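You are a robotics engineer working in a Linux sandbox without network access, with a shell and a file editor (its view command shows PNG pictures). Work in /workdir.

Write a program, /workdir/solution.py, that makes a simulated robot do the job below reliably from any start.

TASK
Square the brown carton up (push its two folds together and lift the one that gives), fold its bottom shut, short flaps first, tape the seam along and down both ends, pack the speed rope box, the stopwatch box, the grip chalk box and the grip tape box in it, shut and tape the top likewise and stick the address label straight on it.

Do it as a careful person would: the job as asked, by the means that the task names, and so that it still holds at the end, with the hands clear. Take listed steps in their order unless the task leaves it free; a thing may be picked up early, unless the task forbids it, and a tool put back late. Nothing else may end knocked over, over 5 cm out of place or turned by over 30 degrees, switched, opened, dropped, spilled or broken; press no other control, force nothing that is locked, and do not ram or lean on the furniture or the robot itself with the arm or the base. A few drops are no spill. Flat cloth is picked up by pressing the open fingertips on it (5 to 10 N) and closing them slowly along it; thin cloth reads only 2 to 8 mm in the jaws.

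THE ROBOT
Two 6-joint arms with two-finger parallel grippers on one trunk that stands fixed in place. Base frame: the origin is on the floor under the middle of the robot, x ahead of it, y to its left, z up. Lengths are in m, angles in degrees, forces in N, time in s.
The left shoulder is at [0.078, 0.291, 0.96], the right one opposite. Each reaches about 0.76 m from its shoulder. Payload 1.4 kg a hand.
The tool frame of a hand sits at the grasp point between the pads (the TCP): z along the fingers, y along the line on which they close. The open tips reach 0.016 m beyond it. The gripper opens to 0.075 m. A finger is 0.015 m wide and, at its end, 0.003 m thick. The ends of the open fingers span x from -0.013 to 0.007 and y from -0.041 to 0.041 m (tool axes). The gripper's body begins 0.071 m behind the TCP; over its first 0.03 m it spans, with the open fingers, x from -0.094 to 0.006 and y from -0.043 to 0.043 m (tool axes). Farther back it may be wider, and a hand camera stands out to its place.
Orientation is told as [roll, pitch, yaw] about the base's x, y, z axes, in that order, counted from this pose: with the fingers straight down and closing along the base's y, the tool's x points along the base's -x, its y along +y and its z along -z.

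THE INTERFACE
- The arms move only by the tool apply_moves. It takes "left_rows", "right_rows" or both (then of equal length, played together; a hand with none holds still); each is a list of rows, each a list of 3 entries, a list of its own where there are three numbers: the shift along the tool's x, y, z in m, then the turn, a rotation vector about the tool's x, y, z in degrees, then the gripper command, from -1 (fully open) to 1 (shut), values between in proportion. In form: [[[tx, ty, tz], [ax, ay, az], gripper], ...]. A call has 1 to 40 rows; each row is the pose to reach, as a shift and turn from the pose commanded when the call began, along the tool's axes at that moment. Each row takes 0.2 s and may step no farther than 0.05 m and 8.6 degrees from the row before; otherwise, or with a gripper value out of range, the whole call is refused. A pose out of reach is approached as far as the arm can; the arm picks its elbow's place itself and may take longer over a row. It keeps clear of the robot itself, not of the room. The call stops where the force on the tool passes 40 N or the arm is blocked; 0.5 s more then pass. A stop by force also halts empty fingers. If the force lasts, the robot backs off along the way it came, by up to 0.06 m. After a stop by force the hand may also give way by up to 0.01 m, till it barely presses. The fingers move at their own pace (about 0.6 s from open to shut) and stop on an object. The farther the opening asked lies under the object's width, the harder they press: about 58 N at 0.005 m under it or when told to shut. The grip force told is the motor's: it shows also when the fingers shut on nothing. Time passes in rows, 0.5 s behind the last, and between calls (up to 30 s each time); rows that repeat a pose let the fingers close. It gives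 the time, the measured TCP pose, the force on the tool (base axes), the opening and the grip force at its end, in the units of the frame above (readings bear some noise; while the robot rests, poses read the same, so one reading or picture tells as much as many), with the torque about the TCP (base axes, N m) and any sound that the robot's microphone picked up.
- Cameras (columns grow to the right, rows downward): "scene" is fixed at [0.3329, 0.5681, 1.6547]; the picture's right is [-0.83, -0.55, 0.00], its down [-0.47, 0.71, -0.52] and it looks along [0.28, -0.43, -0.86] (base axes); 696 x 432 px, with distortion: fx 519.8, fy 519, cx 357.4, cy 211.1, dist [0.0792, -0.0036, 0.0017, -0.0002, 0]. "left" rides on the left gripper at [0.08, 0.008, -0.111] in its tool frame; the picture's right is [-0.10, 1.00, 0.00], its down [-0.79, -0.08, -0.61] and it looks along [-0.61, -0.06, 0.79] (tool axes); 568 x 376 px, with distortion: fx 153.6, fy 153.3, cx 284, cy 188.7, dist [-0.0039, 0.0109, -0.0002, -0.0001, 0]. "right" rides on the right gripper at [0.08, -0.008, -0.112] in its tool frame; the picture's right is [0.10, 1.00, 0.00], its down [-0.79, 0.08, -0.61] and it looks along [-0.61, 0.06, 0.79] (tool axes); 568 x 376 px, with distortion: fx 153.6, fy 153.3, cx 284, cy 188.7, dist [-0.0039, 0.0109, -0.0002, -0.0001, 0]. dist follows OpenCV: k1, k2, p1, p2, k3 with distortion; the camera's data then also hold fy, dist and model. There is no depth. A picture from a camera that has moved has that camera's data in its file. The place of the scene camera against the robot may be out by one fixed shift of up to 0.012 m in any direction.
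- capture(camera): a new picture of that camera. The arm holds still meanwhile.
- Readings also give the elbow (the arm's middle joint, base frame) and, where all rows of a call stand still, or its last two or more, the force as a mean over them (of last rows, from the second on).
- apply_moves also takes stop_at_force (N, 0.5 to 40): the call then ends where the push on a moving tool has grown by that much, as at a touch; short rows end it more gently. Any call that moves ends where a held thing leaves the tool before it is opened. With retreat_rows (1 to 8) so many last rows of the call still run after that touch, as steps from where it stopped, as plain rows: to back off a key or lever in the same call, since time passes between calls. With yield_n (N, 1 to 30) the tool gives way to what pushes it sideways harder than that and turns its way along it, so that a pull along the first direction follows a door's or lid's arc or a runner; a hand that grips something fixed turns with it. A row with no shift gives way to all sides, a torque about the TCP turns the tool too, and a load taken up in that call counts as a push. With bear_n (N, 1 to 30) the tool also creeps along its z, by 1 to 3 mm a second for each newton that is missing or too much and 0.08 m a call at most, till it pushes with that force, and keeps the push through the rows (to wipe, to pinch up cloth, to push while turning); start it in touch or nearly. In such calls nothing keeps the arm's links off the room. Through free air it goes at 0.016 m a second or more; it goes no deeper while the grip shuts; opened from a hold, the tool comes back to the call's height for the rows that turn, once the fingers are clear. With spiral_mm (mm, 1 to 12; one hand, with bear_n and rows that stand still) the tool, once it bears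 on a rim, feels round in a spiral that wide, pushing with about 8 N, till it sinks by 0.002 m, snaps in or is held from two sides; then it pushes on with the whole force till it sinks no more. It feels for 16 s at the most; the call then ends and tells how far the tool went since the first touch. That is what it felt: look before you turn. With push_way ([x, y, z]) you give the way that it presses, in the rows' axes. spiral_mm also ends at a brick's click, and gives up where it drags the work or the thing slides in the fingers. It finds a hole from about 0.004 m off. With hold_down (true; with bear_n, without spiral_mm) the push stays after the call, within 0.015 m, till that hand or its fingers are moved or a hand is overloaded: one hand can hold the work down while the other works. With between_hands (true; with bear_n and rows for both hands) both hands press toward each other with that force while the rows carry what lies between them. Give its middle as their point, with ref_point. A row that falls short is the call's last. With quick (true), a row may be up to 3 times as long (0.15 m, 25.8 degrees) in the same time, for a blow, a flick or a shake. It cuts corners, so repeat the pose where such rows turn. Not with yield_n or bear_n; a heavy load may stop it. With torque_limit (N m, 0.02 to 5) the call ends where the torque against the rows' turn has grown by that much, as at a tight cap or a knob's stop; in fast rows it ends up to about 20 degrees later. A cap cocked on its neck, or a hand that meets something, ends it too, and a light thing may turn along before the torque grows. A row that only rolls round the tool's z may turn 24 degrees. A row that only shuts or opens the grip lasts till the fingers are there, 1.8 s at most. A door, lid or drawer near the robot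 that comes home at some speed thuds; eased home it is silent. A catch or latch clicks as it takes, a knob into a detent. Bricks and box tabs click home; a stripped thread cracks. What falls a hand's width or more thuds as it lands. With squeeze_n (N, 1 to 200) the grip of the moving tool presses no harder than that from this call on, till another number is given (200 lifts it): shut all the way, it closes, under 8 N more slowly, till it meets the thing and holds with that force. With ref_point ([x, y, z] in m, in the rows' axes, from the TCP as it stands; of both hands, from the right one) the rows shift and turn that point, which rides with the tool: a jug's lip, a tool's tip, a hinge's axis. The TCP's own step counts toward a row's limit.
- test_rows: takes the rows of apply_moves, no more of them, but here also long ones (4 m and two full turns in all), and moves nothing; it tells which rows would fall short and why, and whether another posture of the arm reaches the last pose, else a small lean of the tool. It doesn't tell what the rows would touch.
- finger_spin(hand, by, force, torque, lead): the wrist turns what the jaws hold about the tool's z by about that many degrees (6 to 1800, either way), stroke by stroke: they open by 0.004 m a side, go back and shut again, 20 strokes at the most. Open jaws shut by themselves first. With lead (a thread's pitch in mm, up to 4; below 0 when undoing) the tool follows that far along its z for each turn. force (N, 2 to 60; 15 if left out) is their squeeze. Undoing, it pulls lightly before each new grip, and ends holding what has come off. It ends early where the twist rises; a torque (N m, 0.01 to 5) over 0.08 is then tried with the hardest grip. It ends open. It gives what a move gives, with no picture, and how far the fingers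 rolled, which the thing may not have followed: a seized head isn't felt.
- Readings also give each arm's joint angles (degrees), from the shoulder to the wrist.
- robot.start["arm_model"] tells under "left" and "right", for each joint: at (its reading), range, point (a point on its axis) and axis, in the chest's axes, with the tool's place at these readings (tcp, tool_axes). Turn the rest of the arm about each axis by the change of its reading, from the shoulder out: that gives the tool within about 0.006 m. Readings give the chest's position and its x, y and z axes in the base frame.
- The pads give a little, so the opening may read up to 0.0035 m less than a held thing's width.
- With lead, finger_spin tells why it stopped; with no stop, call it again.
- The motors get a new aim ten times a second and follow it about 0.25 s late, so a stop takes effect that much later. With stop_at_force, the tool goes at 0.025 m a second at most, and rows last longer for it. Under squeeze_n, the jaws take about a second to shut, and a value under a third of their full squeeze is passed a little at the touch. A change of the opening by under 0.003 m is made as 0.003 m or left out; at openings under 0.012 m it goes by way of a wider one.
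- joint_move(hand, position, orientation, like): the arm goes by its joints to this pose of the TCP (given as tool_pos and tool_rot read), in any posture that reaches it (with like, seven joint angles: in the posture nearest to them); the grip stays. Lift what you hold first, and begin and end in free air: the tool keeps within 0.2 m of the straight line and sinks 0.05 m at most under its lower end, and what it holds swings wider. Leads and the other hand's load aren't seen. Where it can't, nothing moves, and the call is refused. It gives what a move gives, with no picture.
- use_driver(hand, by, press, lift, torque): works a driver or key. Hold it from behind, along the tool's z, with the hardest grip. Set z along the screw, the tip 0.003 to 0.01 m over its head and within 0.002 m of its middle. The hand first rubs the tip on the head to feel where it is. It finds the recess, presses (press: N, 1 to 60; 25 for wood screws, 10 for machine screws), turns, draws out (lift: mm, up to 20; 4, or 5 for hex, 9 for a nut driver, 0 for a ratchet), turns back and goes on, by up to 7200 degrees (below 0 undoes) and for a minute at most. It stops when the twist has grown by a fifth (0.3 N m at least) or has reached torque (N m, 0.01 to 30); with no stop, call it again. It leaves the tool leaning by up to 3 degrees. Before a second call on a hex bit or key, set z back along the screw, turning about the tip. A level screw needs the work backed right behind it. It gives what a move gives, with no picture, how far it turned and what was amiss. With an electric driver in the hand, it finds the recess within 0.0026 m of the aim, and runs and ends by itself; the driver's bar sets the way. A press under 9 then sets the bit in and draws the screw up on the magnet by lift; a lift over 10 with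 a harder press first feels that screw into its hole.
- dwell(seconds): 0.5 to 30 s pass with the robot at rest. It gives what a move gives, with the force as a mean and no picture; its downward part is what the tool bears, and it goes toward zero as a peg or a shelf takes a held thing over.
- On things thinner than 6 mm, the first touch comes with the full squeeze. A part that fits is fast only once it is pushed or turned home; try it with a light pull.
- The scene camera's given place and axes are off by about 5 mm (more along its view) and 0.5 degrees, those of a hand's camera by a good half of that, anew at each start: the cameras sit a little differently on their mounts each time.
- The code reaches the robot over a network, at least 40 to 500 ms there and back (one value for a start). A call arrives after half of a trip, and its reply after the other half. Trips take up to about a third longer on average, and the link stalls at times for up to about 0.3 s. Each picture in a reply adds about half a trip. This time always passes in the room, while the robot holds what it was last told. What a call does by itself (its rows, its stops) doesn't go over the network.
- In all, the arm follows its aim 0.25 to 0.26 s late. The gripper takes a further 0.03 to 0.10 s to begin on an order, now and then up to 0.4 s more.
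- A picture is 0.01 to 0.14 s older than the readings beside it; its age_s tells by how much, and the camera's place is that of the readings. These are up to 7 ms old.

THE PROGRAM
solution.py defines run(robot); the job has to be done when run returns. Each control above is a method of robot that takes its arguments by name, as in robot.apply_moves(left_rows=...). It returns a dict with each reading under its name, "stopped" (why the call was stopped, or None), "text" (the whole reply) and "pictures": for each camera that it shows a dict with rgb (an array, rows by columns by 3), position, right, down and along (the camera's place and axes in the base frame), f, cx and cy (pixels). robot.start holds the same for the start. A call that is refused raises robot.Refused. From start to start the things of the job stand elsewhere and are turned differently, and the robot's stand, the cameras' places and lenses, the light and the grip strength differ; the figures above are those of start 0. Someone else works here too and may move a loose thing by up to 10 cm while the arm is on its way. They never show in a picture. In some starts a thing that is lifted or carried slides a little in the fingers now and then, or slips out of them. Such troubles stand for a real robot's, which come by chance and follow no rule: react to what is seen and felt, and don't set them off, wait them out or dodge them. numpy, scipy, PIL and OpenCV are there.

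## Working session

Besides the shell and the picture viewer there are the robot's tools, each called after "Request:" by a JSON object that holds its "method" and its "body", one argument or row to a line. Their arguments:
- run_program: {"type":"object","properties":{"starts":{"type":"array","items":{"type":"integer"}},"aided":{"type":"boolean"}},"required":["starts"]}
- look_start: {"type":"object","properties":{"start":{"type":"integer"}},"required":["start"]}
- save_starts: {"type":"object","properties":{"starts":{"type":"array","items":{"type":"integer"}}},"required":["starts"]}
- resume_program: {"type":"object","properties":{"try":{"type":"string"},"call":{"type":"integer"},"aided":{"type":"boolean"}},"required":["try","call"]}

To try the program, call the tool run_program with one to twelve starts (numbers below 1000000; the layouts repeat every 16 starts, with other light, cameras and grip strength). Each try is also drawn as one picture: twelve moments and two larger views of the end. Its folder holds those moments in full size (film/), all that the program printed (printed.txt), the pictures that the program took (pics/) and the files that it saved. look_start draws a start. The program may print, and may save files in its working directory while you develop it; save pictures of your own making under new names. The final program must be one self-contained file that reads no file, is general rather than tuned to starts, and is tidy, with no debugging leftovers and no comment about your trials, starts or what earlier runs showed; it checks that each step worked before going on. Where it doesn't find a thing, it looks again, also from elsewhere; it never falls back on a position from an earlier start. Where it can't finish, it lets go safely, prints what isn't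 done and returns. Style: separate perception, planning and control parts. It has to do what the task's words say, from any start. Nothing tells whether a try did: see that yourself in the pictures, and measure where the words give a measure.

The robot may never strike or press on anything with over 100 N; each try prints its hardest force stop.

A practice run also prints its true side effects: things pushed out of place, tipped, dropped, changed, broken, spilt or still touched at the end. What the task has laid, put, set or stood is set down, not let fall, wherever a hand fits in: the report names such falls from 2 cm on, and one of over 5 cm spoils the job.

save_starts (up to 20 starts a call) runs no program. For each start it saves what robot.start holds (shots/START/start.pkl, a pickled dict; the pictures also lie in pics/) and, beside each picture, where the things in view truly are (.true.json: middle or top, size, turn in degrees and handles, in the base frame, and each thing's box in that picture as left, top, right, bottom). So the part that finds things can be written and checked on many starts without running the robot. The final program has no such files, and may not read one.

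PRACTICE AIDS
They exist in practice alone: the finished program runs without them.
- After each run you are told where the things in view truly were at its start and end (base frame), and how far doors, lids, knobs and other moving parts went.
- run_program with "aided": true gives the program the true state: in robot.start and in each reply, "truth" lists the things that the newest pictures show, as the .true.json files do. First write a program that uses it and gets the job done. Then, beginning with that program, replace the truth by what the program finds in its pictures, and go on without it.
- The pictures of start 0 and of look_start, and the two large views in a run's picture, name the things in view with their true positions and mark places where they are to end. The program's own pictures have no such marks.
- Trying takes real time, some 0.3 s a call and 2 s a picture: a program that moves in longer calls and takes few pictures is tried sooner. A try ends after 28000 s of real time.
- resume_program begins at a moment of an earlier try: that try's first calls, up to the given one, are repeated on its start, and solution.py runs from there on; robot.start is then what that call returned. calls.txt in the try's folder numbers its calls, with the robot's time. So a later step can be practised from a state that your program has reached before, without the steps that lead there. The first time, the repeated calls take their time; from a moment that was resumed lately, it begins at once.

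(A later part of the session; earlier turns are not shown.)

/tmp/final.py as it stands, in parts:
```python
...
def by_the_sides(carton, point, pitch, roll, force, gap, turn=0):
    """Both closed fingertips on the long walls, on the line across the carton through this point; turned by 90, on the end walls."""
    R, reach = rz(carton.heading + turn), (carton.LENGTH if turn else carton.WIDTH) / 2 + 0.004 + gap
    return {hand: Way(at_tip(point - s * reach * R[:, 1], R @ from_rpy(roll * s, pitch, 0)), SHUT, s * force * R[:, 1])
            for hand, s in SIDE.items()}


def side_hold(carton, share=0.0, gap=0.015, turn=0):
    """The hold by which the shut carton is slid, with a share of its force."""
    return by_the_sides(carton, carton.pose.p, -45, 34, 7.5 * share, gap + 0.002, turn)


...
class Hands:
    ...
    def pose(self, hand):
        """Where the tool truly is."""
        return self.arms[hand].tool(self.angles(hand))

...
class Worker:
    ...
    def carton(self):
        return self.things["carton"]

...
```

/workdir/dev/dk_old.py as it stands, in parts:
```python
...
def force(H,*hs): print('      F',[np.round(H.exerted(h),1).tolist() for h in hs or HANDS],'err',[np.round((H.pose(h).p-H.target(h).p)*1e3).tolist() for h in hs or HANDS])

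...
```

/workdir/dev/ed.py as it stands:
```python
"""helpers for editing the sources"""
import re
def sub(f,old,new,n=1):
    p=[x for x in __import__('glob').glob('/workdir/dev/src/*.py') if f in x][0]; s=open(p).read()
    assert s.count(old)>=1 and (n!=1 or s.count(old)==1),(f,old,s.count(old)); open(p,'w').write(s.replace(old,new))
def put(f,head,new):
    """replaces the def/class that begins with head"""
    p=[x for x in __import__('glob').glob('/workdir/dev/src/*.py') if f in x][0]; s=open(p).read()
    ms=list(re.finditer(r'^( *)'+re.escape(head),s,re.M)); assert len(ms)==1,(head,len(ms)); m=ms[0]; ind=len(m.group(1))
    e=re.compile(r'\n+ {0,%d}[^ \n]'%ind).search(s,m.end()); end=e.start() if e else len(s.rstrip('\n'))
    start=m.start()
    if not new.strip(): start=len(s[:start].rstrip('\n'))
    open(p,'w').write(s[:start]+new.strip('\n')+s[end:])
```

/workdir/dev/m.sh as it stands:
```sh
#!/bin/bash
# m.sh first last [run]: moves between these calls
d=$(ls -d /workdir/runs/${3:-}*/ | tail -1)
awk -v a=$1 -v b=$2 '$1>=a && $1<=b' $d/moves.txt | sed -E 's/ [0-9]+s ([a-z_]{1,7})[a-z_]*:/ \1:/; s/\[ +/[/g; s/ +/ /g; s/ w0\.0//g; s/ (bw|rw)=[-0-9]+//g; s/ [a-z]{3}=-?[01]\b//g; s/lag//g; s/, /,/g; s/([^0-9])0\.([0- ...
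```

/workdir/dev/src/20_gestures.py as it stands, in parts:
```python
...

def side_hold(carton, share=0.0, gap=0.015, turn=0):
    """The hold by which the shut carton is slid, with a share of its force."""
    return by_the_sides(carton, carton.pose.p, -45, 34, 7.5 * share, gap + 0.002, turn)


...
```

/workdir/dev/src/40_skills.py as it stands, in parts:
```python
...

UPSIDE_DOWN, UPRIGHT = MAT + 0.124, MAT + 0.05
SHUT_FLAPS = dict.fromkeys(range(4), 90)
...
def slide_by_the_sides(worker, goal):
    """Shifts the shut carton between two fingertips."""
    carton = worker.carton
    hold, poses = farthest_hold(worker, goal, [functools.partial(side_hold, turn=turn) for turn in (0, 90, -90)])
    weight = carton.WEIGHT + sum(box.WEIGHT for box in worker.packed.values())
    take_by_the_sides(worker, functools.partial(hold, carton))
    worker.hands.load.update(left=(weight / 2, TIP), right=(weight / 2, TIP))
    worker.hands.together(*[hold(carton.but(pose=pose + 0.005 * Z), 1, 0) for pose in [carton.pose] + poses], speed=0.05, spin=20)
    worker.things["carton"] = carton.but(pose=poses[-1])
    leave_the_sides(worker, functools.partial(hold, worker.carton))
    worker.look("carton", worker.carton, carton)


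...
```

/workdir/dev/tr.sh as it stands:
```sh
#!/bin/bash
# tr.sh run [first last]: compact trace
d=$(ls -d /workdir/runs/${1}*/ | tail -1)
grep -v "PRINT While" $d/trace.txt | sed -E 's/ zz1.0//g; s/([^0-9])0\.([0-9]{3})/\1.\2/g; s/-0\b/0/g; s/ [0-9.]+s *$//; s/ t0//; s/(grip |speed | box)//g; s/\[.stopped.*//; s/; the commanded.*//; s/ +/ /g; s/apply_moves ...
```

```bash
cd /workdir/dev; export OMP_NUM_THREADS=1 OPENBLAS_NUM_THREADS=1; cat > t.py <<'E'
from ed import *
put('20_','def side_hold','''def side_hold(carton, share=0.0, gap=0.015, turn=0, pitch=-45):
    """The hold by which the shut carton is slid, with a share of its force."""
    return by_the_sides(carton, carton.pose.p, pitch, 34, 7.5 * share, gap + 0.002, turn)


SLIDING_HOLDS = [functools.partial(side_hold, turn=turn, pitch=pitch) for pitch in (-45, -57) for turn in (0, 90, -90)]''')
sub('40_','[functools.partial(side_hold, turn=turn) for turn in (0, 90, -90)]','SLIDING_HOLDS')
sub('40_','UPSIDE_DOWN, UPRIGHT = MAT + 0.124, MAT + 0.05','UPSIDE_DOWN = MAT + 0.124')
E
python t.py; grep -n "UPRIGHT" *.py | head -3; python mock.py '[5]'; rm -rf /tmp/src_112; cp -r src /tmp/src_112; cat ../solution.py; df -h /workdir | tail -1
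```

```text
g1.py:9:  c=Carton(Pose((*pos,UPRIGHT)),90,lower=(90,)*4).folded({1:-62,3:-62}); P=Packing(c)
q.py:10:        c=Carton(Pose((x,y,UPRIGHT),rz(yaw)),90,(90,)*4,(90,)*4); pl=c.pose@Pose((0,ly,.05))
t.py:9:sub('40_','UPSIDE_DOWN, UPRIGHT = MAT + 0.124, MAT + 0.05','UPSIDE_DOWN = MAT + 0.124')
== 5 ok calls 527 rows 5787 pics 114 39s
   Fpre:chal(0.52,0.19) bring/squa (0.42,-0.08,-96) 0.7 bring/top_ (0.47,-0.07,-41) 0.5
   play:667 apart -14
import sys; sys.path.insert(0,'/workdir/dev')
from hooks import *
def run(robot): full(robot)
/dev/vda        252G   11G   71G  13% /
```

Request:
{"method": "run_program", "body": {
  "starts": [48,49,50,52,53,55,58,59,63],
  "aided": true
}}

```text
start 48: the program ran to its end; ended at 2821 s after 1128 calls; force stops 0; side effects: none; picture: runs/112_start48/film.png
truly, at the start (base frame, m): brown carton middle [0.466, 0.002, 0.724], turned -81.0 degrees; speed rope box middle [0.679, 0.26, 0.738], turned -22.0 degrees; brown carton inside top [0.424, -0.004, 0.8], turned -81.0 degrees; stopwatch box middle [0.444, 0.216, 0.734], turned -116.0 degrees; grip chalk box middle [0.757, 0.124, 0.738], turned -25.0 degrees; grip tape box middle [0.513, 0.374, 0.737], turned 161.0 degrees; address label middle [0.783, -0.256, 0.795], turned -75.0 degrees; brown carton front bottom flap middle [0.381, -0.011, 0.724], turned to 0.0 degrees (shut 90.0, open 0.0); brown carton left bottom flap middle [0.381, 0.015, 0.73], turned to 0.0 degrees (shut 90.0, open 0.0); brown carton back bottom flap middle [0.403, -0.159, 0.733], turned to 0.0 degrees (shut 90.0, open 0.0); brown carton left wall middle [0.462, 0.027, 0.73], turned to 2.0 degrees (shut 90.0, open 0.0); brown carton back wall middle [0.488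, -0.146, 0.733], turned to 178.0 degrees (shut 90.0, open 0.0); brown carton left top flap middle [0.544, 0.039, 0.73], turned to 0.0 degrees (shut 90.0, open 0.0); brown carton front top flap middle [0.551, 0.015, 0.724], turned to 0.0 degrees (shut 90.0, open 0.0); brown carton back top flap middle [0.574, -0.133, 0.733], turned to 0.0 degrees (shut 90.0, open 0.0)
truly, at the end (base frame, m): brown carton middle [0.497, -0.132, 0.772], turned -178.0 degrees; address label middle [0.495, -0.088, 0.822], turned -90.0 degrees; red tape gun middle [0.573, -0.445, 0.749], turned 12.0 degrees; brown carton front top flap middle [0.496, -0.094, 0.82], turned to 90.2 degrees (shut 90.0, open 0.0); brown carton right top flap middle [0.431, -0.057, 0.816], turned to 89.9 degrees (shut 90.0, open 0.0); brown carton right wall middle [0.393, -0.058, 0.772], turned to 89.6 degrees (shut 90.0, open 0.0); brown carton left top flap middle [0.559, -0.054, 0.816], turned to 89.9 degrees (shut 90.0, open 0.0); brown carton back top flap middle [0.493, -0.017, 0.82], turned to 90.2 degrees (shut 90.0, open 0.0); game ball middle [0.455, -0.715, 0.733], turned 90.0 degrees
truly, parts that move: brown carton front bottom flap turns from 90 (shut) to 0 (open) degrees: 0 at the start, -13.5 to 90.3 on the way, 90 at the end; brown carton left bottom flap turns from 90 (shut) to 0 (open) degrees: 0 at the start, 0 to 133.9 on the way, 89.7 at the end; brown carton back bottom flap turns from 90 (shut) to 0 (open) degrees: 0 at the start, -14.1 to 90.3 on the way, 90 at the end; brown carton left wall turns from 90 (shut) to 0 (open) degrees: 2 at the start, 2 to 135 on the way, 89.6 at the end; brown carton back wall turns from 90 (shut) to 0 (open) degrees: 178 at the start, 45 to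 178 on the way, 90.4 at the end; brown carton left top flap turns from 90 (shut) to 0 (open) degrees: 0 at the start, 0 to 120.3 on the way, 89.9 at the end; brown carton front top flap turns from 90 (shut) to 0 (open) degrees: 0 at the start, -119.3 to 90.3 on the way, 90.2 at the end; brown carton back top flap turns from 90 (shut) to 0 (open) degrees: 0 at the start, -122 to 90.3 on the way, 90.2 at the end
While trying to move the grip chalk box: the grip chalk box has been moved
While trying to move the grip chalk box: the fingers met something
While trying to move the grip chalk box: the fingers met something
While trying to move the grip chalk box: the fingers met something
While trying to pack the grip chalk box: could not move the grip chalk box
While trying to move the grip chalk box: the fingers met something
While trying to move the grip chalk box: the fingers met something
While trying to move the grip chalk box: the grip chalk box has been moved
While trying to move the grip chalk box: the fingers met something
While trying to move the grip chalk box: the grip chalk box has been moved
While trying to move the grip chalk box: the fingers met something
While trying to move the grip chalk box: the fingers met something
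While trying to move the grip chalk box: the fingers met something
While trying to pack the grip chalk box: could not move the grip chalk box
While trying to move the grip chalk box: the grip chalk box has been moved
While trying to move the grip chalk box: the fingers met something
While trying to move the grip chalk box: the grip chalk box has been moved
DONE

start 49: the program crashed; ended at 977 s after 391 calls; force stops 0; side effects: pp rope is still touched; picture: runs/112_start49/film.png
truly, at the start (base frame, m): brown carton middle [0.435, -0.14, 0.724], turned -70.0 degrees; speed rope box middle [0.369, 0.236, 0.738], turned 163.0 degrees; brown carton inside top [0.395, -0.154, 0.8], turned -70.0 degrees; stopwatch box middle [0.359, 0.11, 0.734], turned 106.0 degrees; grip chalk box middle [0.458, 0.129, 0.738], turned -37.0 degrees; grip tape box middle [0.627, -0.068, 0.737], turned -94.0 degrees; address label middle [0.678, -0.369, 0.795], turned -96.0 degrees; brown carton left bottom flap middle [0.349, -0.144, 0.73], turned to 0.0 degrees (shut 90.0, open 0.0); brown carton front bottom flap middle [0.353, -0.169, 0.724], turned to 0.0 degrees (shut 90.0, open 0.0); brown carton back bottom flap middle [0.404, -0.31, 0.733], turned to 0.0 degrees (shut 90.0, open 0.0); brown carton left wall middle [0.426, -0.116, 0.73], turned to 2.0 degrees (shut 90.0, open 0.0); brown carton right bottom flap middle [0.416, -0.332, 0.726], turned to -0.0 degrees (shut 90.0, open 0.0); brown carton left top flap middle [0.504, -0.088, 0.73], turned to 0.0 degrees (shut 90.0, open 0.0); brown carton back wall middle [0.485, -0.281, 0.733], turned to 178.0 degrees (shut 90.0, open 0.0); brown carton right wall middle [0.493, -0.305, 0.726],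 turned to 2.0 degrees (shut 90.0, open 0.0); brown carton front top flap middle [0.516, -0.111, 0.724], turned to 0.0 degrees (shut 90.0, open 0.0)
truly, at the end (base frame, m): brown carton middle [0.423, -0.325, 0.772], turned -179.0 degrees; speed rope box middle [0.377, -0.012, 0.771], turned -179.0 degrees; brown carton inside top [0.421, -0.248, 0.73], turned -179.0 degrees; stopwatch box middle [0.359, 0.11, 0.734], turned 106.0 degrees; grip chalk box middle [0.458, 0.129, 0.738], turned -37.0 degrees; grip tape box middle [0.673, -0.078, 0.737], turned -95.0 degrees; address label middle [0.678, -0.369, 0.795], turned -96.0 degrees; brown carton back top flap middle [0.417, -0.136, 0.835], turned to -67.0 degrees (shut 90.0, open 0.0); brown carton back wall middle [0.418, -0.171, 0.772], turned to 90.4 degrees (shut 90.0, open 0.0); brown carton back bottom flap middle [0.419, -0.209, 0.724], turned to 90.1 degrees (shut 90.0, open 0.0); brown carton right wall middle [0.318, -0.251, 0.772], turned to 89.6 degrees (shut 90.0, open 0.0); brown carton right bottom flap middle [0.357, -0.25, 0.728], turned to 89.8 degrees (shut 90.0, open 0.0); brown carton right top flap middle [0.319, -0.251, 0.854], turned to 0.5 degrees (shut 90.0, open 0.0); brown carton left bottom flap middle [0.484, -0.247, 0.728], turned to 89.8 degrees (shut 90.0, open 0.0); brown carton front bottom flap middle [0.422, -0.287, 0.724], turned to 90.1 degrees (shut 90.0, open 0.0); brown carton left wall middle [0.522, -0.245, 0.772], turned to 89.6 degrees (shut 90.0, open 0.0)
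truly, parts that move: brown carton left bottom flap turns from 90 (shut) to 0 (open) degrees: 0 at the start, 0 to 130.7 on the way, 89.8 at the end; brown carton front bottom flap turns from 90 (shut) to 0 (open) degrees: 0 at the start, -9.4 to 90.3 on the way, 90.1 at the end; brown carton back bottom flap turns from 90 (shut) to 0 (open) degrees: 0 at the start, -15.2 to 90.3 on the way, 90.1 at the end; brown carton left wall turns from 90 (shut) to 0 (open) degrees: 2 at the start, 2 to 135 on the way, 89.6 at the end; brown carton right bottom flap turns from 90 (shut) to 0 (open) degrees: -0 at the start, -0 to 137.9 on the way, 89.8 at the end; brown carton left top flap turns from 90 (shut) to 0 (open) degrees: 0 at the start, 0 to 0 on the way, 0 at the end; brown carton back wall turns from 90 (shut) to 0 (open) degrees: 178 at the start, 45 to 178 on the way, 90.4 at the end; brown carton right wall turns from 90 (shut) to 0 (open) degrees: 2 at the start, 2 to 135 on the way, 89.6 at the end
While trying to move the grip tape box: stopped in row 5 (right hand): the held thing left the tool; the commanded pose is now the measured one
Traceback (most recent call last):
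  File "solution.py", line 3, in run
    def run(robot): full(robot)
                    ~~~~^^^^^^^
  File "/workdir/dev/hooks.py", line 197, in full
    def full(robot,last=99): steps(begin(robot),0,last)
                             ~~~~~^^^^^^^^^^^^^^^^^^^^^
  File "/workdir/dev/hooks.py", line 189, in steps
    for what,step in sol.STEPS[first:last]: step(w)
                                            ~~~~^^^
  File "/workdir/dev/hooks.py", line 155, in g
    try: return f(w,*a,**k)
                ~^^^^^^^^^^
  File "/workdir/dev/src/40_skills.py", line 900, in pack
    worker.until(lambda: name in worker.packed, act, f"pack the {name}", 8)
    ~~~~~~~~~~~~^^^^^^^^^^^^^^^^^^^^^^^^^^^^^^^^^^^^^^^^^^^^^^^^^^^^^^^^^^^
  File "/workdir/dev/src/35_worker.py", line 48, in until
    act()
    ~~~^^
  File "/workdir/dev/src/40_skills.py", line 891, in act
    put_in(worker) if worker.cargo else take_box(worker, name)
    ~~~~~~^^^^^^^^
  File "/workdir/dev/hooks.py", line 155, in g
    try: return f(w,*a,**k)
                ~^^^^^^^^^^
  File "/workdir/dev/src/40_skills.py", line 825, in put_in
    worker.go(right=Packing(worker.carton, worker.packed).descent(cargo.thing, cargo.grasp)[0])
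                    ~~~~~~~~~~~~~~~~~~~~~~~~~~~~~~~~~~~~~~~~~~~~~^^^^^^^^^^^^^^^^^^^^^^^^^^
  File "/workdir/dev/src/20_gestures.py", line 379, in descent
    return [Way(self.place(box, *stage) @ grasp, SHUT, loose=True) for stage in stages]
                ~~~~~~~~~~^^^^^^^^^^^^^
  File "/workdir/dev/src/20_gestures.py", line 372, in place
    x += self.gap()[0] * (box.name == self.WATCH)
         ~~~~~~~~^^
  File "/workdir/dev/src/20_gestures.py", line 367, in gap
    near, far = self.packed[self.TAPE].corners()[:, 0].max(), self.packed[self.CHALK].corners()[:, 0].min()
                                                              ~~~~~~~~~~~^^^^^^^^^^^^
KeyError: 'grip chalk box'

start 50: the program ran to its end; ended at 1976 s after 765 calls; force stops 0; side effects: none; picture: runs/112_start50/film.png
truly, at the start (base frame, m): brown carton middle [0.435, -0.045, 0.724], turned -90.0 degrees; speed rope box middle [0.387, 0.276, 0.738], turned 138.0 degrees; brown carton inside top [0.393, -0.045, 0.8], turned -90.0 degrees; stopwatch box middle [0.434, 0.149, 0.734], turned 12.0 degrees; grip chalk box middle [0.543, 0.303, 0.738], turned 156.0 degrees; grip tape box middle [0.623, 0.078, 0.738], turned -139.0 degrees; address label middle [0.636, -0.31, 0.795], turned -90.0 degrees; brown carton back bottom flap middle [0.349, -0.195, 0.733], turned to 0.0 degrees (shut 90.0, open 0.0); brown carton back wall middle [0.435, -0.195, 0.733], turned to 178.0 degrees (shut 90.0, open 0.0); brown carton front bottom flap middle [0.349, -0.045, 0.724], turned to 0.0 degrees (shut 90.0, open 0.0); brown carton left bottom flap middle [0.353, -0.02, 0.73], turned to 0.0 degrees (shut 90.0, open 0.0); brown carton left wall middle [0.435, -0.02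, 0.73], turned to 2.0 degrees (shut 90.0, open 0.0); brown carton back top flap middle [0.521, -0.195, 0.733], turned to 0.0 degrees (shut 90.0, open 0.0); brown carton front top flap middle [0.521, -0.045, 0.724], turned to 0.0 degrees (shut 90.0, open 0.0); brown carton left top flap middle [0.517, -0.02, 0.73], turned to 0.0 degrees (shut 90.0, open 0.0); label feeder middle [0.676, -0.31, 0.757], turned -90.0 degrees
truly, at the end (base frame, m): brown carton middle [0.48, -0.171, 0.772], turned 178.0 degrees; address label middle [0.478, -0.129, 0.822], turned -92.0 degrees; red tape gun middle [0.467, -0.477, 0.749], turned 10.0 degrees; brown carton front top flap middle [0.481, -0.133, 0.82], turned to 90.3 degrees (shut 90.0, open 0.0); brown carton right top flap middle [0.418, -0.092, 0.816], turned to 89.9 degrees (shut 90.0, open 0.0); brown carton left top flap middle [0.545, -0.096, 0.816], turned to 89.9 degrees (shut 90.0, open 0.0); brown carton right wall middle [0.38, -0.091, 0.772], turned to 89.6 degrees (shut 90.0, open 0.0); label feeder middle [0.676, -0.31, 0.757], turned -90.0 degrees; brown carton back top flap middle [0.482, -0.055, 0.82], turned to 90.2 degrees (shut 90.0, open 0.0); brown carton left wall middle [0.583, -0.097, 0.772], turned to 89.6 degrees (shut 90.0, open 0.0)
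truly, parts that move: brown carton back bottom flap turns from 90 (shut) to 0 (open) degrees: 0 at the start, -16.8 to 90.3 on the way, 90 at the end; brown carton back wall turns from 90 (shut) to 0 (open) degrees: 178 at the start, 45 to 178 on the way, 90.4 at the end; brown carton front bottom flap turns from 90 (shut) to 0 (open) degrees: 0 at the start, -12.4 to 90.3 on the way, 90 at the end; brown carton left bottom flap turns from 90 (shut) to 0 (open) degrees: 0 at the start, 0 to 131 on the way, 89.7 at the end; brown carton left wall turns from 90 (shut) to 0 (open) degrees: 2 at the start, 2 to 135 on the way, 89.6 at the end; brown carton back top flap turns from 90 (shut) to 0 (open) degrees: 0 at the start, -128.1 to 90.3 on the way, 90.2 at the end; brown carton front top flap turns from 90 (shut) to 0 (open) degrees: 0 at the start, -128.4 to 90.3 on the way, 90.3 at the end; brown carton left top flap turns from 90 (shut) to 0 (open) degrees: 0 at the start, 0 to 126.3 on the way, 89.9 at the end
While trying to pack the speed rope box: stopped in row 6 (right hand): the held thing left the tool; the commanded pose is now the measured one
DONE

start 52: the program ran to its end; ended at 2041 s after 740 calls; force stops 0; side effects: none; picture: runs/112_start52/film.png
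truly, at the start (base frame, m): brown carton middle [0.519, -0.117, 0.724], turned -96.0 degrees; speed rope box middle [0.462, 0.234, 0.738], turned -10.0 degrees; brown carton inside top [0.477, -0.112, 0.8], turned -96.0 degrees; stopwatch box middle [0.499, 0.11, 0.734], turned 5.0 degrees; grip chalk box middle [0.677, 0.211, 0.738], turned -171.0 degrees; grip tape box middle [0.669, 0.11, 0.737], turned -22.0 degrees; address label middle [0.768, -0.39, 0.795], turned -82.0 degrees; red tape gun middle [0.551, -0.494, 0.749], turned 6.0 degrees; brown carton right bottom flap middle [0.42, -0.283, 0.726], turned to -0.0 degrees (shut 90.0, open 0.0); game ball middle [0.455, -0.815, 0.733], turned 90.0 degrees; brown carton back bottom flap middle [0.418, -0.257, 0.733], turned to 0.0 degrees (shut 90.0, open 0.0); brown carton back wall middle [0.504, -0.266, 0.733], turned to 178.0 degrees (shut 90.0, open 0.0); bearing clip middle [0.455, -0.879, 0.729], turned -90.0 degrees; rod grip middle [0.545, -0.842, 0.73], turned -32.0 degrees; brown carton back top flap middle [0.59, -0.275, 0.733], turned to 0.0 degrees (shut 90.0, open 0.0)
truly, at the end (base frame, m): brown carton middle [0.484, -0.152, 0.772], turned -178.0 degrees; address label middle [0.481, -0.11, 0.822], turned -90.0 degrees; red tape gun middle [0.554, -0.495, 0.749], turned 7.0 degrees; brown carton front top flap middle [0.483, -0.114, 0.82], turned to 90.2 degrees (shut 90.0, open 0.0); brown carton right top flap middle [0.418, -0.077, 0.816], turned to 89.9 degrees (shut 90.0, open 0.0); brown carton right wall middle [0.38, -0.078, 0.772], turned to 89.6 degrees (shut 90.0, open 0.0); brown carton left top flap middle [0.545, -0.073, 0.816], turned to 89.9 degrees (shut 90.0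, open 0.0); brown carton back top flap middle [0.48, -0.037, 0.82], turned to 90.2 degrees (shut 90.0, open 0.0)
truly, parts that move: brown carton right bottom flap turns from 90 (shut) to 0 (open) degrees: -0 at the start, -0 to 135.9 on the way, 89.7 at the end; brown carton back bottom flap turns from 90 (shut) to 0 (open) degrees: 0 at the start, -12.8 to 90.3 on the way, 90 at the end; brown carton back wall turns from 90 (shut) to 0 (open) degrees: 178 at the start, 45 to 178 on the way, 90.4 at the end; brown carton back top flap turns from 90 (shut) to 0 (open) degrees: 0 at the start, -125.8 to 90.3 on the way, 90.2 at the end; brown carton front bottom flap turns from 90 (shut) to 0 (open) degrees: 0 at the start, -7.8 to 90.3 on the way, 90 at the end; brown carton left bottom flap turns from 90 (shut) to 0 (open) degrees: 0 at the start, 0 to 134 on the way, 89.7 at the end; brown carton left wall turns from 90 (shut) to 0 (open) degrees: 2 at the start, 2 to 135 on the way, 89.6 at the end; brown carton front top flap turns from 90 (shut) to 0 (open) degrees: 0 at the start, -126.8 to 90.3 on the way, 90.2 at the end
DONE

start 53: the program ran to its end; ended at 2193 s after 779 calls; force stops 0; side effects: none; picture: runs/112_start53/film.png
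truly, at the start (base frame, m): brown carton middle [0.406, -0.024, 0.724], turned -109.0 degrees; speed rope box middle [0.364, 0.33, 0.738], turned 129.0 degrees; brown carton inside top [0.367, -0.01, 0.8], turned -109.0 degrees; stopwatch box middle [0.37, 0.187, 0.735], turned 110.0 degrees; grip chalk box middle [0.507, 0.194, 0.738], turned -17.0 degrees; grip tape box middle [0.543, 0.324, 0.737], turned 36.0 degrees; address label middle [0.619, -0.237, 0.795], turned -106.0 degrees; red tape gun middle [0.484, -0.461, 0.749], turned -6.0 degrees; game ball middle [0.305, -0.715, 0.733], turned 90.0 degrees; rod grip middle [0.395, -0.742, 0.73], turned -32.0 degrees; brown carton right top flap middle [0.426, -0.216, 0.726], turned to -0.0 degrees (shut 90.0, open 0.0); brown carton back top flap middle [0.438, -0.194, 0.733], turned to 0.0 degrees (shut 90.0, open 0.0); brown carton right wall middle [0.348, -0.189, 0.726], turned to 2.0 degrees (shut 90.0, open 0.0); bearing clip middle [0.305, -0.779, 0.729], turned -90.0 degrees; brown carton back wall middle [0.357, -0.165, 0.733], turned to 178.0 degrees (shut 90.0, open 0.0); striker rod middle [0.49, -0.792, 0.763], turned 90.0 degrees
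truly, at the end (base frame, m): brown carton middle [0.459, -0.042, 0.772], turned -179.0 degrees; address label middle [0.455, 0.0, 0.822], turned -89.0 degrees; red tape gun middle [0.486, -0.468, 0.749], turned -6.0 degrees; brown carton back top flap middle [0.456, 0.073, 0.82], turned to 90.2 degrees (shut 90.0, open 0.0); label feeder middle [0.658, -0.248, 0.757], turned -106.0 degrees; brown carton right top flap middle [0.393, 0.034, 0.816], turned to 89.8 degrees (shut 90.0, open 0.0); brown carton left top flap middle [0.521, 0.036, 0.816], turned to 89.8 degrees (shut 90.0, open 0.0); brown carton right wall middle [0.355, 0.033, 0.772], turned to 89.7 degrees (shut 90.0, open 0.0); brown carton front top flap middle [0.458, -0.004, 0.82], turned to 90.1 degrees (shut 90.0, open 0.0); game ball middle [0.305, -0.715, 0.733], turned 90.0 degrees
truly, parts that move: brown carton right top flap turns from 90 (shut) to 0 (open) degrees: -0 at the start, -1.9 to 129 on the way, 89.8 at the end; brown carton back top flap turns from 90 (shut) to 0 (open) degrees: 0 at the start, -126 to 90.3 on the way, 90.2 at the end; brown carton right wall turns from 90 (shut) to 0 (open) degrees: 2 at the start, 2 to 135 on the way, 89.7 at the end; brown carton back wall turns from 90 (shut) to 0 (open) degrees: 178 at the start, 45 to 178 on the way, 90.3 at the end; brown carton right bottom flap turns from 90 (shut) to 0 (open) degrees: -0 at the start, -0 to 136.9 on the way, 89.7 at the end; brown carton back bottom flap turns from 90 (shut) to 0 (open) degrees: 0 at the start, -16.6 to 90.3 on the way, 90 at the end; brown carton left bottom flap turns from 90 (shut) to 0 (open) degrees: 0 at the start, 0 to 138.3 on the way, 89.7 at the end; brown carton front top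 flap turns from 90 (shut) to 0 (open) degrees: 0 at the start, -128 to 90.3 on the way, 90.1 at the end
While trying to move the stopwatch box: the stopwatch box has been moved
While trying to move the stopwatch box: stopped in row 5 (left hand): the held thing left the tool; the commanded pose is now the measured one
DONE

start 55: the program ran to its end; ended at 2020 s after 721 calls; force stops 0; side effects: none; picture: runs/112_start55/film.png
truly, at the start (base frame, m): brown carton middle [0.366, 0.0, 0.724], turned -72.0 degrees; speed rope box middle [0.294, 0.314, 0.738], turned -157.0 degrees; brown carton inside top [0.326, -0.013, 0.8], turned -72.0 degrees; stopwatch box middle [0.599, 0.152, 0.734], turned 96.0 degrees; grip chalk box middle [0.424, 0.281, 0.738], turned -72.0 degrees; grip tape box middle [0.587, 0.332, 0.737], turned -101.0 degrees; address label middle [0.627, -0.277, 0.795], turned -103.0 degrees; brown carton left bottom flap middle [0.28, -0.002, 0.73], turned to 0.0 degrees (shut 90.0, open 0.0); brown carton front bottom flap middle [0.284, -0.027, 0.724], turned to 0.0 degrees (shut 90.0, open 0.0); brown carton back bottom flap middle [0.331, -0.169, 0.733], turned to 0.0 degrees (shut 90.0, open 0.0); brown carton left wall middle [0.358, 0.024, 0.73], turned to 2.0 degrees (shut 90.0, open 0.0); brown carton back wall middle [0.413, -0.142, 0.733], turned to 178.0 degrees (shut 90.0, open 0.0); brown carton left top flap middle [0.436, 0.05, 0.73], turned to 0.0 degrees (shut 90.0, open 0.0); brown carton front top flap middle [0.448, 0.027, 0.724], turned to 0.0 degrees (shut 90.0, open 0.0); brown carton back top flap middle [0.495, -0.115, 0.733], turned to 0.0 degrees (shut 90.0, open 0.0)
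truly, at the end (base frame, m): brown carton middle [0.47, -0.097, 0.772], turned -178.0 degrees; address label middle [0.467, -0.056, 0.822], turned -91.0 degrees; red tape gun middle [0.52, -0.469, 0.749], turned 3.0 degrees; label feeder middle [0.666, -0.286, 0.757], turned -103.0 degrees; brown carton front top flap middle [0.469, -0.059, 0.82], turned to 90.2 degrees (shut 90.0, open 0.0); brown carton right top flap middle [0.404, -0.022, 0.816], turned to 89.9 degrees (shut 90.0, open 0.0); brown carton back wall middle [0.465, 0.057, 0.772], turned to 90.4 degrees (shut 90.0, open 0.0); brown carton back top flap middle [0.466, 0.019, 0.82], turned to 90.2 degrees (shut 90.0, open 0.0); brown carton left top flap middle [0.531, -0.018, 0.816], turned to 89.9 degrees (shut 90.0, open 0.0); brown carton right wall middle [0.366, -0.023, 0.772], turned to 89.6 degrees (shut 90.0, open 0.0)
truly, parts that move: brown carton left bottom flap turns from 90 (shut) to 0 (open) degrees: 0 at the start, 0 to 134.2 on the way, 89.7 at the end; brown carton front bottom flap turns from 90 (shut) to 0 (open) degrees: 0 at the start, -8.9 to 90.3 on the way, 90 at the end; brown carton back bottom flap turns from 90 (shut) to 0 (open) degrees: 0 at the start, -14.2 to 90.3 on the way, 90 at the end; brown carton left wall turns from 90 (shut) to 0 (open) degrees: 2 at the start, 2 to 135 on the way, 89.6 at the end; brown carton back wall turns from 90 (shut) to 0 (open) degrees: 178 at the start, 45 to 178 on the way, 90.4 at the end; brown carton left top flap turns from 90 (shut) to 0 (open) degrees: 0 at the start, 0 to 120.8 on the way, 89.9 at the end; brown carton front top flap turns from 90 (shut) to 0 (open) degrees: 0 at the start, -125.1 to 90.3 on the way,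 90.2 at the end; brown carton back top flap turns from 90 (shut) to 0 (open) degrees: 0 at the start, -130.4 to 90.3 on the way, 90.2 at the end
DONE

start 58: the program ran to its end; ended at 2030 s after 803 calls; force stops 0; side effects: none; picture: runs/112_start58/film.png
truly, at the start (base frame, m): brown carton middle [0.423, -0.068, 0.724], turned -94.0 degrees; speed rope box middle [0.388, 0.155, 0.738], turned 1.0 degrees; brown carton inside top [0.381, -0.065, 0.8], turned -94.0 degrees; stopwatch box middle [0.612, 0.281, 0.734], turned -6.0 degrees; grip chalk box middle [0.568, 0.14, 0.738], turned 2.0 degrees; grip tape box middle [0.684, -0.065, 0.737], turned 67.0 degrees; address label middle [0.737, -0.311, 0.795], turned -117.0 degrees; brown carton back bottom flap middle [0.328, -0.212, 0.733], turned to 0.0 degrees (shut 90.0, open 0.0); brown carton back wall middle [0.414, -0.218, 0.733], turned to 178.0 degrees (shut 90.0, open 0.0); brown carton front bottom flap middle [0.337, -0.063, 0.724], turned to 0.0 degrees (shut 90.0, open 0.0); brown carton left bottom flap middle [0.343, -0.038, 0.73], turned to 0.0 degrees (shut 90.0, open 0.0); brown carton back top flap middle [0.5, -0.223, 0.733], turned to 0.0 degrees (shut 90.0, open 0.0); brown carton left wall middle [0.425, -0.043, 0.73], turned to 2.0 degrees (shut 90.0, open 0.0); brown carton front top flap middle [0.51, -0.073, 0.724], turned to 0.0 degrees (shut 90.0, open 0.0); brown carton left top flap middle [0.507, -0.048, 0.73], turned to 0.0 degrees (shut 90.0, open 0.0)
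truly, at the end (base frame, m): brown carton middle [0.433, -0.122, 0.772], turned 180.0 degrees; address label middle [0.43, -0.082, 0.822], turned -91.0 degrees; red tape gun middle [0.573, -0.508, 0.749], turned 5.0 degrees; brown carton front top flap middle [0.433, -0.083, 0.82], turned to 90.2 degrees (shut 90.0, open 0.0); brown carton left top flap middle [0.496, -0.045, 0.816], turned to 89.9 degrees (shut 90.0, open 0.0); brown carton back wall middle [0.433, 0.032, 0.772], turned to 90.1 degrees (shut 90.0, open 0.0); brown carton back top flap middle [0.433, -0.006, 0.82], turned to 90.2 degrees (shut 90.0, open 0.0); brown carton right wall middle [0.331, -0.045, 0.772], turned to 89.9 degrees (shut 90.0, open 0.0)
truly, parts that move: brown carton back bottom flap turns from 90 (shut) to 0 (open) degrees: 0 at the start, -12 to 90.3 on the way, 90 at the end; brown carton back wall turns from 90 (shut) to 0 (open) degrees: 178 at the start, 45 to 178 on the way, 90.1 at the end; brown carton front bottom flap turns from 90 (shut) to 0 (open) degrees: 0 at the start, -11.4 to 90.3 on the way, 90 at the end; brown carton left bottom flap turns from 90 (shut) to 0 (open) degrees: 0 at the start, 0 to 132.3 on the way, 89.7 at the end; brown carton back top flap turns from 90 (shut) to 0 (open) degrees: 0 at the start, -125.9 to 90.3 on the way, 90.2 at the end; brown carton left wall turns from 90 (shut) to 0 (open) degrees: 2 at the start, 2 to 135 on the way, 89.9 at the end; brown carton front top flap turns from 90 (shut) to 0 (open) degrees: 0 at the start, -127.3 to 90.3 on the way, 90.2 at the end; brown carton left top flap turns from 90 (shut) to 0 (open) degrees: 0 at the start, 0 to 126.1 on the way, 89.9 at the end
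While trying to move the speed rope box: the fingers met something
DONE

start 59: the program ran to its end; ended at 2220 s after 778 calls; force stops 0; side effects: none; picture: runs/112_start59/film.png
truly, at the start (base frame, m): brown carton middle [0.441, 0.006, 0.724], turned -88.0 degrees; speed rope box middle [0.506, 0.332, 0.738], turned 135.0 degrees; brown carton inside top [0.399, 0.004, 0.8], turned -88.0 degrees; stopwatch box middle [0.53, 0.17, 0.735], turned -103.0 degrees; grip chalk box middle [0.704, 0.21, 0.738], turned 110.0 degrees; grip tape box middle [0.709, -0.061, 0.737], turned -12.0 degrees; address label middle [0.737, -0.268, 0.795], turned -71.0 degrees; brown carton back bottom flap middle [0.361, -0.148, 0.733], turned to 0.0 degrees (shut 90.0, open 0.0); brown carton back wall middle [0.447, -0.144, 0.733], turned to 178.0 degrees (shut 90.0, open 0.0); brown carton front bottom flap middle [0.355, 0.002, 0.724], turned to 0.0 degrees (shut 90.0, open 0.0); brown carton back top flap middle [0.534, -0.141, 0.733], turned to 0.0 degrees (shut 90.0, open 0.0); brown carton left bottom flap middle [0.358, 0.027, 0.73], turned to 0.0 degrees (shut 90.0, open 0.0); brown carton left wall middle [0.44, 0.031, 0.73], turned to 2.0 degrees (shut 90.0, open 0.0); brown carton front top flap middle [0.527, 0.009, 0.724], turned to 0.0 degrees (shut 90.0, open 0.0); brown carton left top flap middle [0.522, 0.034, 0.73], turned to 0.0 degrees (shut 90.0, open 0.0); red tape gun middle [0.522, -0.423, 0.749], turned 7.0 degrees
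truly, at the end (base frame, m): brown carton middle [0.492, -0.13, 0.772], turned -177.0 degrees; address label middle [0.492, -0.087, 0.822], turned -89.0 degrees; red tape gun middle [0.52, -0.424, 0.749], turned 6.0 degrees; brown carton front top flap middle [0.49, -0.092, 0.82], turned to 90.2 degrees (shut 90.0, open 0.0); brown carton right top flap middle [0.424, -0.056, 0.816], turned to 89.9 degrees (shut 90.0, open 0.0); brown carton right wall middle [0.386, -0.058, 0.772], turned to 89.3 degrees (shut 90.0, open 0.0); brown carton left top flap middle [0.551, -0.051, 0.816], turned to 89.9 degrees (shut 90.0, open 0.0); brown carton back top flap middle [0.485, -0.015, 0.82], turned to 90.2 degrees (shut 90.0, open 0.0); game ball middle [0.405, -0.715, 0.733], turned 90.0 degrees
truly, parts that move: brown carton back bottom flap turns from 90 (shut) to 0 (open) degrees: 0 at the start, -11.8 to 90.3 on the way, 90 at the end; brown carton back wall turns from 90 (shut) to 0 (open) degrees: 178 at the start, 45 to 178 on the way, 90.7 at the end; brown carton front bottom flap turns from 90 (shut) to 0 (open) degrees: 0 at the start, -9.9 to 90.3 on the way, 90 at the end; brown carton back top flap turns from 90 (shut) to 0 (open) degrees: 0 at the start, -126.5 to 90.3 on the way, 90.2 at the end; brown carton left bottom flap turns from 90 (shut) to 0 (open) degrees: 0 at the start, 0 to 132.3 on the way, 89.7 at the end; brown carton left wall turns from 90 (shut) to 0 (open) degrees: 2 at the start, 2 to 135 on the way, 89.3 at the end; brown carton front top flap turns from 90 (shut) to 0 (open) degrees: 0 at the start, -125.8 to 90.3 on the way, 90.2 at the end; brown carton left top flap turns from 90 (shut) to 0 (open) degrees: 0 at the start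, 0 to 129.2 on the way, 89.9 at the end
While trying to move the stopwatch box: the stopwatch box has been moved
DONE

start 63: the program ran to its end; ended at 2235 s after 807 calls; force stops 0; side effects: none; picture: runs/112_start63/film.png
truly, at the start (base frame, m): speed rope box middle [0.412, 0.294, 0.738], turned 156.0 degrees; brown carton inside top [0.446, -0.126, 0.8], turned -91.0 degrees; stopwatch box middle [0.414, 0.172, 0.734], turned 153.0 degrees; grip chalk box middle [0.531, 0.101, 0.74], turned -50.0 degrees; grip tape box middle [0.661, 0.208, 0.737], turned -159.0 degrees; address label middle [0.706, -0.279, 0.795], turned -99.0 degrees; brown carton back bottom flap middle [0.398, -0.275, 0.733], turned to 0.0 degrees (shut 90.0, open 0.0); brown carton front bottom flap middle [0.401, -0.125, 0.724], turned to 0.0 degrees (shut 90.0, open 0.0); brown carton left bottom flap middle [0.406, -0.1, 0.73], turned to 0.0 degrees (shut 90.0, open 0.0); brown carton right bottom flap middle [0.401, -0.3, 0.726], turned to -0.0 degrees (shut 90.0, open 0.0); brown carton back wall middle [0.484, -0.277, 0.733], turned to 178.0 degrees (shut 90.0, open 0.0); brown carton left wall middle [0.488, -0.102, 0.73], turned to 2.0 degrees (shut 90.0, open 0.0); brown carton right wall middle [0.484, -0.302, 0.726], turned to 2.0 degrees (shut 90.0, open 0.0); brown carton back top flap middle [0.571, -0.279, 0.733], turned to 0.0 degrees (shut 90.0, open 0.0); brown carton left top flap middle [0.571, -0.104, 0.73], turned to 0.0 degrees (shut 90.0, open 0.0); brown carton front top flap middle [0.574, -0.129, 0.724], turned to 0.0 degrees (shut 90.0, open 0.0)
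truly, at the end (base frame, m): brown carton middle [0.501, -0.119, 0.772], turned -180.0 degrees; address label middle [0.499, -0.077, 0.822], turned -91.0 degrees; red tape gun middle [0.5, -0.509, 0.749], turned 23.0 degrees; brown carton front top flap middle [0.5, -0.081, 0.82], turned to 90.3 degrees (shut 90.0, open 0.0); brown carton right top flap middle [0.436, -0.043, 0.816], turned to 89.9 degrees (shut 90.0, open 0.0); brown carton right wall middle [0.398, -0.043, 0.772], turned to 89.7 degrees (shut 90.0, open 0.0); brown carton left top flap middle [0.564, -0.042, 0.816], turned to 89.9 degrees (shut 90.0, open 0.0); brown carton back top flap middle [0.499, -0.003, 0.82], turned to 90.2 degrees (shut 90.0, open 0.0); label feeder middle [0.746, -0.286, 0.757], turned -99.0 degrees
truly, parts that move: brown carton back bottom flap turns from 90 (shut) to 0 (open) degrees: 0 at the start, -14.5 to 90.3 on the way, 90 at the end; brown carton front bottom flap turns from 90 (shut) to 0 (open) degrees: 0 at the start, -9.9 to 90.3 on the way, 90 at the end; brown carton left bottom flap turns from 90 (shut) to 0 (open) degrees: 0 at the start, 0 to 135.6 on the way, 89.7 at the end; brown carton right bottom flap turns from 90 (shut) to 0 (open) degrees: -0 at the start, -0 to 137 on the way, 89.7 at the end; brown carton back wall turns from 90 (shut) to 0 (open) degrees: 178 at the start, 45 to 178 on the way, 90.3 at the end; brown carton left wall turns from 90 (shut) to 0 (open) degrees: 2 at the start, 2 to 135 on the way, 89.7 at the end; brown carton right wall turns from 90 (shut) to 0 (open) degrees: 2 at the start, 2 to 135 on the way, 89.7 at the end; brown carton back top flap turns from 90 (shut) to 0 (open) degrees: 0 at the start, -125.5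 to 90.3 on the way, 90.2 at the end
While trying to move the grip chalk box: the fingers did not get hold of the grip chalk box
While trying to tape the seam: a pose was out of reach
DONE
```

```bash
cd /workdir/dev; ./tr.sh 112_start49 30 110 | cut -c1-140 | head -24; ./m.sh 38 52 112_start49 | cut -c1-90
```

```text
38 50s square_up
 38 50s make_room (.457,-.223,.729) y-85 zz0.0 sh3 up[0 0 0 0]
 38 50s shift_box tape 5
 38 50s ferry tape (.520,.193,.739) y0
 ~40 tape 1v (.628,-.084,.737) y85 sup0.60 ERR 1,0,0 y0.7
 !! 44 apply_moves stopped in row 5 (right hand): the held thing left the tool
 46 FAILED in ferry: stopped in row 5 (right hand): the held thing left the tool
 46 97s recover
 ~54 carton 2v (.453,-.225,.729) y-72 zz0.0 sh3 up[1 0 -3 2] sup0.63 ERR -3,-2,0 y0.1 t1 sh0 up[nan 0 -3 2]
 ~60 tape 2v (.625,-.085,.737) y85 sup0.63 ERR -3,0,0 y0.5
 60 127s drag_flat (.502,-.193,.729) y-95 zz0.0 sh3 up[0 0 0 0]
 ~64 carton 2v (.455,-.223,.728) y-72 zz0.0 sh3 up[1 -2 -3 3] sup0.76 ERR -2,-1,0 y0.0 t1 sh0 up[1 -2 -3 3]
 ~73 carton 2v (.509,-.197,.729) y-97 zz0.0 sh3 up[2 -1 -1 3] sup0.75 ERR -2,-2,1 y0.0 t1 sh0 up[2 -1 -1 3]
 73 157s break_open
 73 157s take_by_the_folds
 ~78 carton 2v (.509,-.195,.729) y-97 zz0.0 sh3 up[2 -1 -1 3] sup0.64 ERR -2,-1,0 y0.3 t1 sh0 up[2 -1 -1 3]
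 ~97 carton 2v (.509,-.174,.759) y-97 zz0.0 sh27 up[2 0 -1 0] sup0.65 ERR -1,-1,1 y0.0 sh1 up[2 0 -1 0]
 97 214s overbend_folds
 97 214s take_by_the_folds
 ~101 carton 2v (.508,-.174,.758) y-97 zz0.0 sh26 up[0 0 -1 1] sup0.59 ERR -2,0,0 y0.1 sh0 up[0 0 -1 1]
 !! 108 apply_moves stopped in row 21 (right hand): the held thing left the tool
39 ferry:177 r [3 -5 7] F[-1 -1 2] w71.0 | [.435,-.14,.724] y-70 t0 lw=2
41 ferry:177 r [2 -5 1] F[-1 -1 2] w71.0 | [.435,-.14,.724] y-70 t0 lw=2
42 ferry:177 r [3 -4 3] F[0 -1 1] w71.0 | [.435,-.14,.724] y-70 t0 lw=2
43 ferry:177 r [0 -6 2] F[-1 -1 1] w51.2 | [.435,-.14,.724] y-70 t0 lw=2
44 ferry:178 r [-1 -7 -1] F[-1 -1 1] w31.6 | [.435,-.14,.724] y-70 t0 lw=2
47 shift_b:187 r [0 0 -1] F[0 0 0] | [.435,-.14,.724] y-70 t0 lw=2
48 shift_b:187 r [3 0 7] F[-1 -1 1] | [.435,-.14,.724] y-70 t0 lw=2
49 shift_b:187 l [0 0 0] F[0 0 0] w75.0 | [.435,-.14,.724] y-70 t0 lw=2
50 shift_b:187 l [0 0 0] F[0 0 0] w75.0 | [.435,-.14,.724] y-70 t0 lw=2
51 shift_b:187 l [0 0 1] F[0 0 0] w75.0 | [.435,-.14,.724] y-70 t0 lw=2
```

```bash
cd /workdir/dev; ./tr.sh 112_start48 400 860 | grep -v "carton 2v\|recover\|shift_box\|hand_over" | cut -c1-120 | sed -n 1,200p | awk '/chalk/{f=1} f' | head -75
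```

```text
 400 1037s take_box chalk
 400 1037s ferry chalk (.431,.057,.740) y0
 400 1037s drag_box chalk (.431,.057,.740) y0
 ~402 chalk 1v (.757,.116,.738) y154 sup0.72 ERR 0,3,0 y0.2
 ~406 chalk 1v (.756,.122,.738) y152 sup0.63 ERR 0,2,0 y0.6
 406 1055s ferry chalk (.431,.057,.740) y0
 406 1055s drag_box chalk (.431,.057,.740) y0
 ~408 chalk 1v (.755,.124,.738) y153 sup0.73 ERR 0,4,0 y0.0
 ~412 chalk 1v (.754,.127,.738) y152 sup0.71 ERR 0,5,0 y0.1
 412 1069s ferry chalk (.431,.057,.740) y0
 412 1069s drag_box chalk (.431,.057,.740) y0
 ~414 chalk 1v (.753,.125,.738) y152 sup0.71 ERR 0,3,0 y0.4
 ~418 chalk 1v (.753,.131,.738) y152 sup0.74 ERR 2,4,0 y0.2
 418 1084s ferry chalk (.431,.057,.740) y0
 418 1084s drag_box chalk (.431,.057,.740) y0
 ~420 chalk 1v (.752,.130,.738) y152 sup0.72 ERR 0,3,0 y0.0
 ~424 chalk 1v (.723,.141,.738) y139 sup0.52 ERR 14,-10,-17 y-13.0 TILT 90 WRONGFORM
 424 1098s ferry chalk (.431,.057,.740) y0
 ~427 chalk 1v (.723,.150,.746) y151 sup0.58 ERR 14,-1,-9 y-1.1 TILT 90
 427 FAILED in ferry: the chalk has been moved
 ~441 chalk 2v (.724,.146,.746) y143 sup0.43 ERR 16,-5,-9 y-8.5 TILT 90
 441 1136s ferry chalk (.431,.053,.748) y0
 ~444 chalk 1v (.724,.153,.746) y149 sup0.56 ERR 15,2,-9 y-2.8 TILT 90
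 446 FAILED in ferry: the fingers met something
 ~461 chalk 2v (.728,.149,.746) y149 sup0.37 ERR 22,-3,-9 y-68.5 TILT 90
 461 1184s ferry chalk (.431,.053,.748) y0
 ~464 chalk 1v (.722,.154,.746) y152 sup0.48 ERR 17,2,-9 y-65.7 TILT 90
 468 FAILED in ferry: the fingers met something
 ~483 chalk 2v (.724,.151,.746) y148 sup0.44 ERR 16,-4,-9 y-3.5 TILT 90
 483 1234s ferry chalk (.431,.054,.748) y0
 ~486 chalk 1v (.724,.157,.746) y154 sup0.51 ERR 16,2,-9 y1.7 TILT 90
 488 FAILED in ferry: the fingers met something
 ~503 chalk 2v (.722,.152,.746) y148 sup0.40 ERR 17,-3,-9 y9.3 TILT 90
 503 FAILED in take_box: could not move the chalk
 513 1301s take_box chalk
 513 1301s ferry chalk (.431,.053,.748) y0
 ~516 chalk 1v (.722,.156,.746) y151 sup0.55 ERR 16,1,-9 y12.0 TILT 90
 518 FAILED in ferry: the fingers met something
 ~532 chalk 2v (.725,.154,.746) y149 sup0.39 ERR 21,-2,-9 y1.8 TILT 90
 532 1349s ferry chalk (.431,.055,.748) y0
 ~535 chalk 1v (.723,.157,.746) y151 sup0.47 ERR 19,1,-9 y3.9 TILT 90
 537 FAILED in ferry: the fingers met something
 ~552 chalk 2v (.722,.152,.746) y146 sup0.40 ERR 18,-5,-9 y31.2 TILT 90
 552 1397s ferry chalk (.431,.053,.748) y0
 ~555 chalk 1v (.720,.155,.746) y160 sup0.45 ERR 16,-2,-9 y44.9 TILT 90
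 555 FAILED in ferry: the chalk has been moved
 ~572 chalk 2v (.716,.146,.746) y161 sup0.40 ERR 13,-11,-9 y46.1 TILT 90
 572 1445s ferry chalk (.431,.053,.748) y0
 ~575 chalk 1v NOT FOUND 0.2s true (.704,.157,.755) y115
 ~577 chalk 1v NOT FOUND 0.2s true (.704,.157,.755) y115
 ~579 chalk 1v (.724,.154,.746) y153 sup0.57 ERR 20,-3,-9 y37.7 TILT 90
 582 FAILED in ferry: the fingers met something
 ~595 chalk 2v (.723,.157,.746) y148 sup0.40 ERR 23,-3,-9 y59.6 TILT 90
 595 1498s ferry chalk (.431,.054,.748) y0
 ~598 chalk 1v (.725,.143,.746) y123 sup0.43 ERR 24,-16,-9 y34.8 TILT 90
 598 FAILED in ferry: the chalk has been moved
 ~615 chalk 2v (.718,.152,.746) y129 sup0.35 ERR 18,-8,-9 y40.8 TILT 90
 615 1546s ferry chalk (.431,.054,.748) y0
 ~619 chalk 1v NOT FOUND 0.2s true (.701,.159,.755) y88
 ~622 chalk 1v (.717,.153,.746) y134 sup0.49 ERR 17,-6,-9 y46.1 TILT 90
 628 FAILED in ferry: the fingers met something
 ~640 chalk 2v (.714,.152,.746) y135 sup0.41 ERR 16,-6,-9 y-86.0 TILT 90
 640 1602s ferry chalk (.431,.054,.748) y0
 ~643 chalk 1v NOT FOUND 0.2s true (.698,.158,.755) y-139
 ~647 chalk 1v (.712,.151,.746) y139 sup0.49 ERR 15,-7,-9 y-82.3 TILT 90
 650 FAILED in ferry: the fingers met something
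 ~663 chalk 2v (.713,.155,.746) y137 sup0.43 ERR 18,-5,-9 y2.2 TILT 90
 663 1657s ferry chalk (.431,.054,.748) y0
 ~667 chalk 1v NOT FOUND 0.2s true (.695,.160,.755) y135
 ~670 chalk 1v (.711,.153,.746) y136 sup0.48 ERR 16,-7,-9 y0.8 TILT 90
 673 FAILED in ferry: the fingers met something
 ~687 chalk 2v (.694,.156,.746) y148 sup0.33 ERR 12,-8,-9 y83.3 TILT 90
 687 FAILED in take_box: could not move the chalk
 696 1729s take_box chalk
 696 1729s ferry chalk (.431,.054,.748) y0
```

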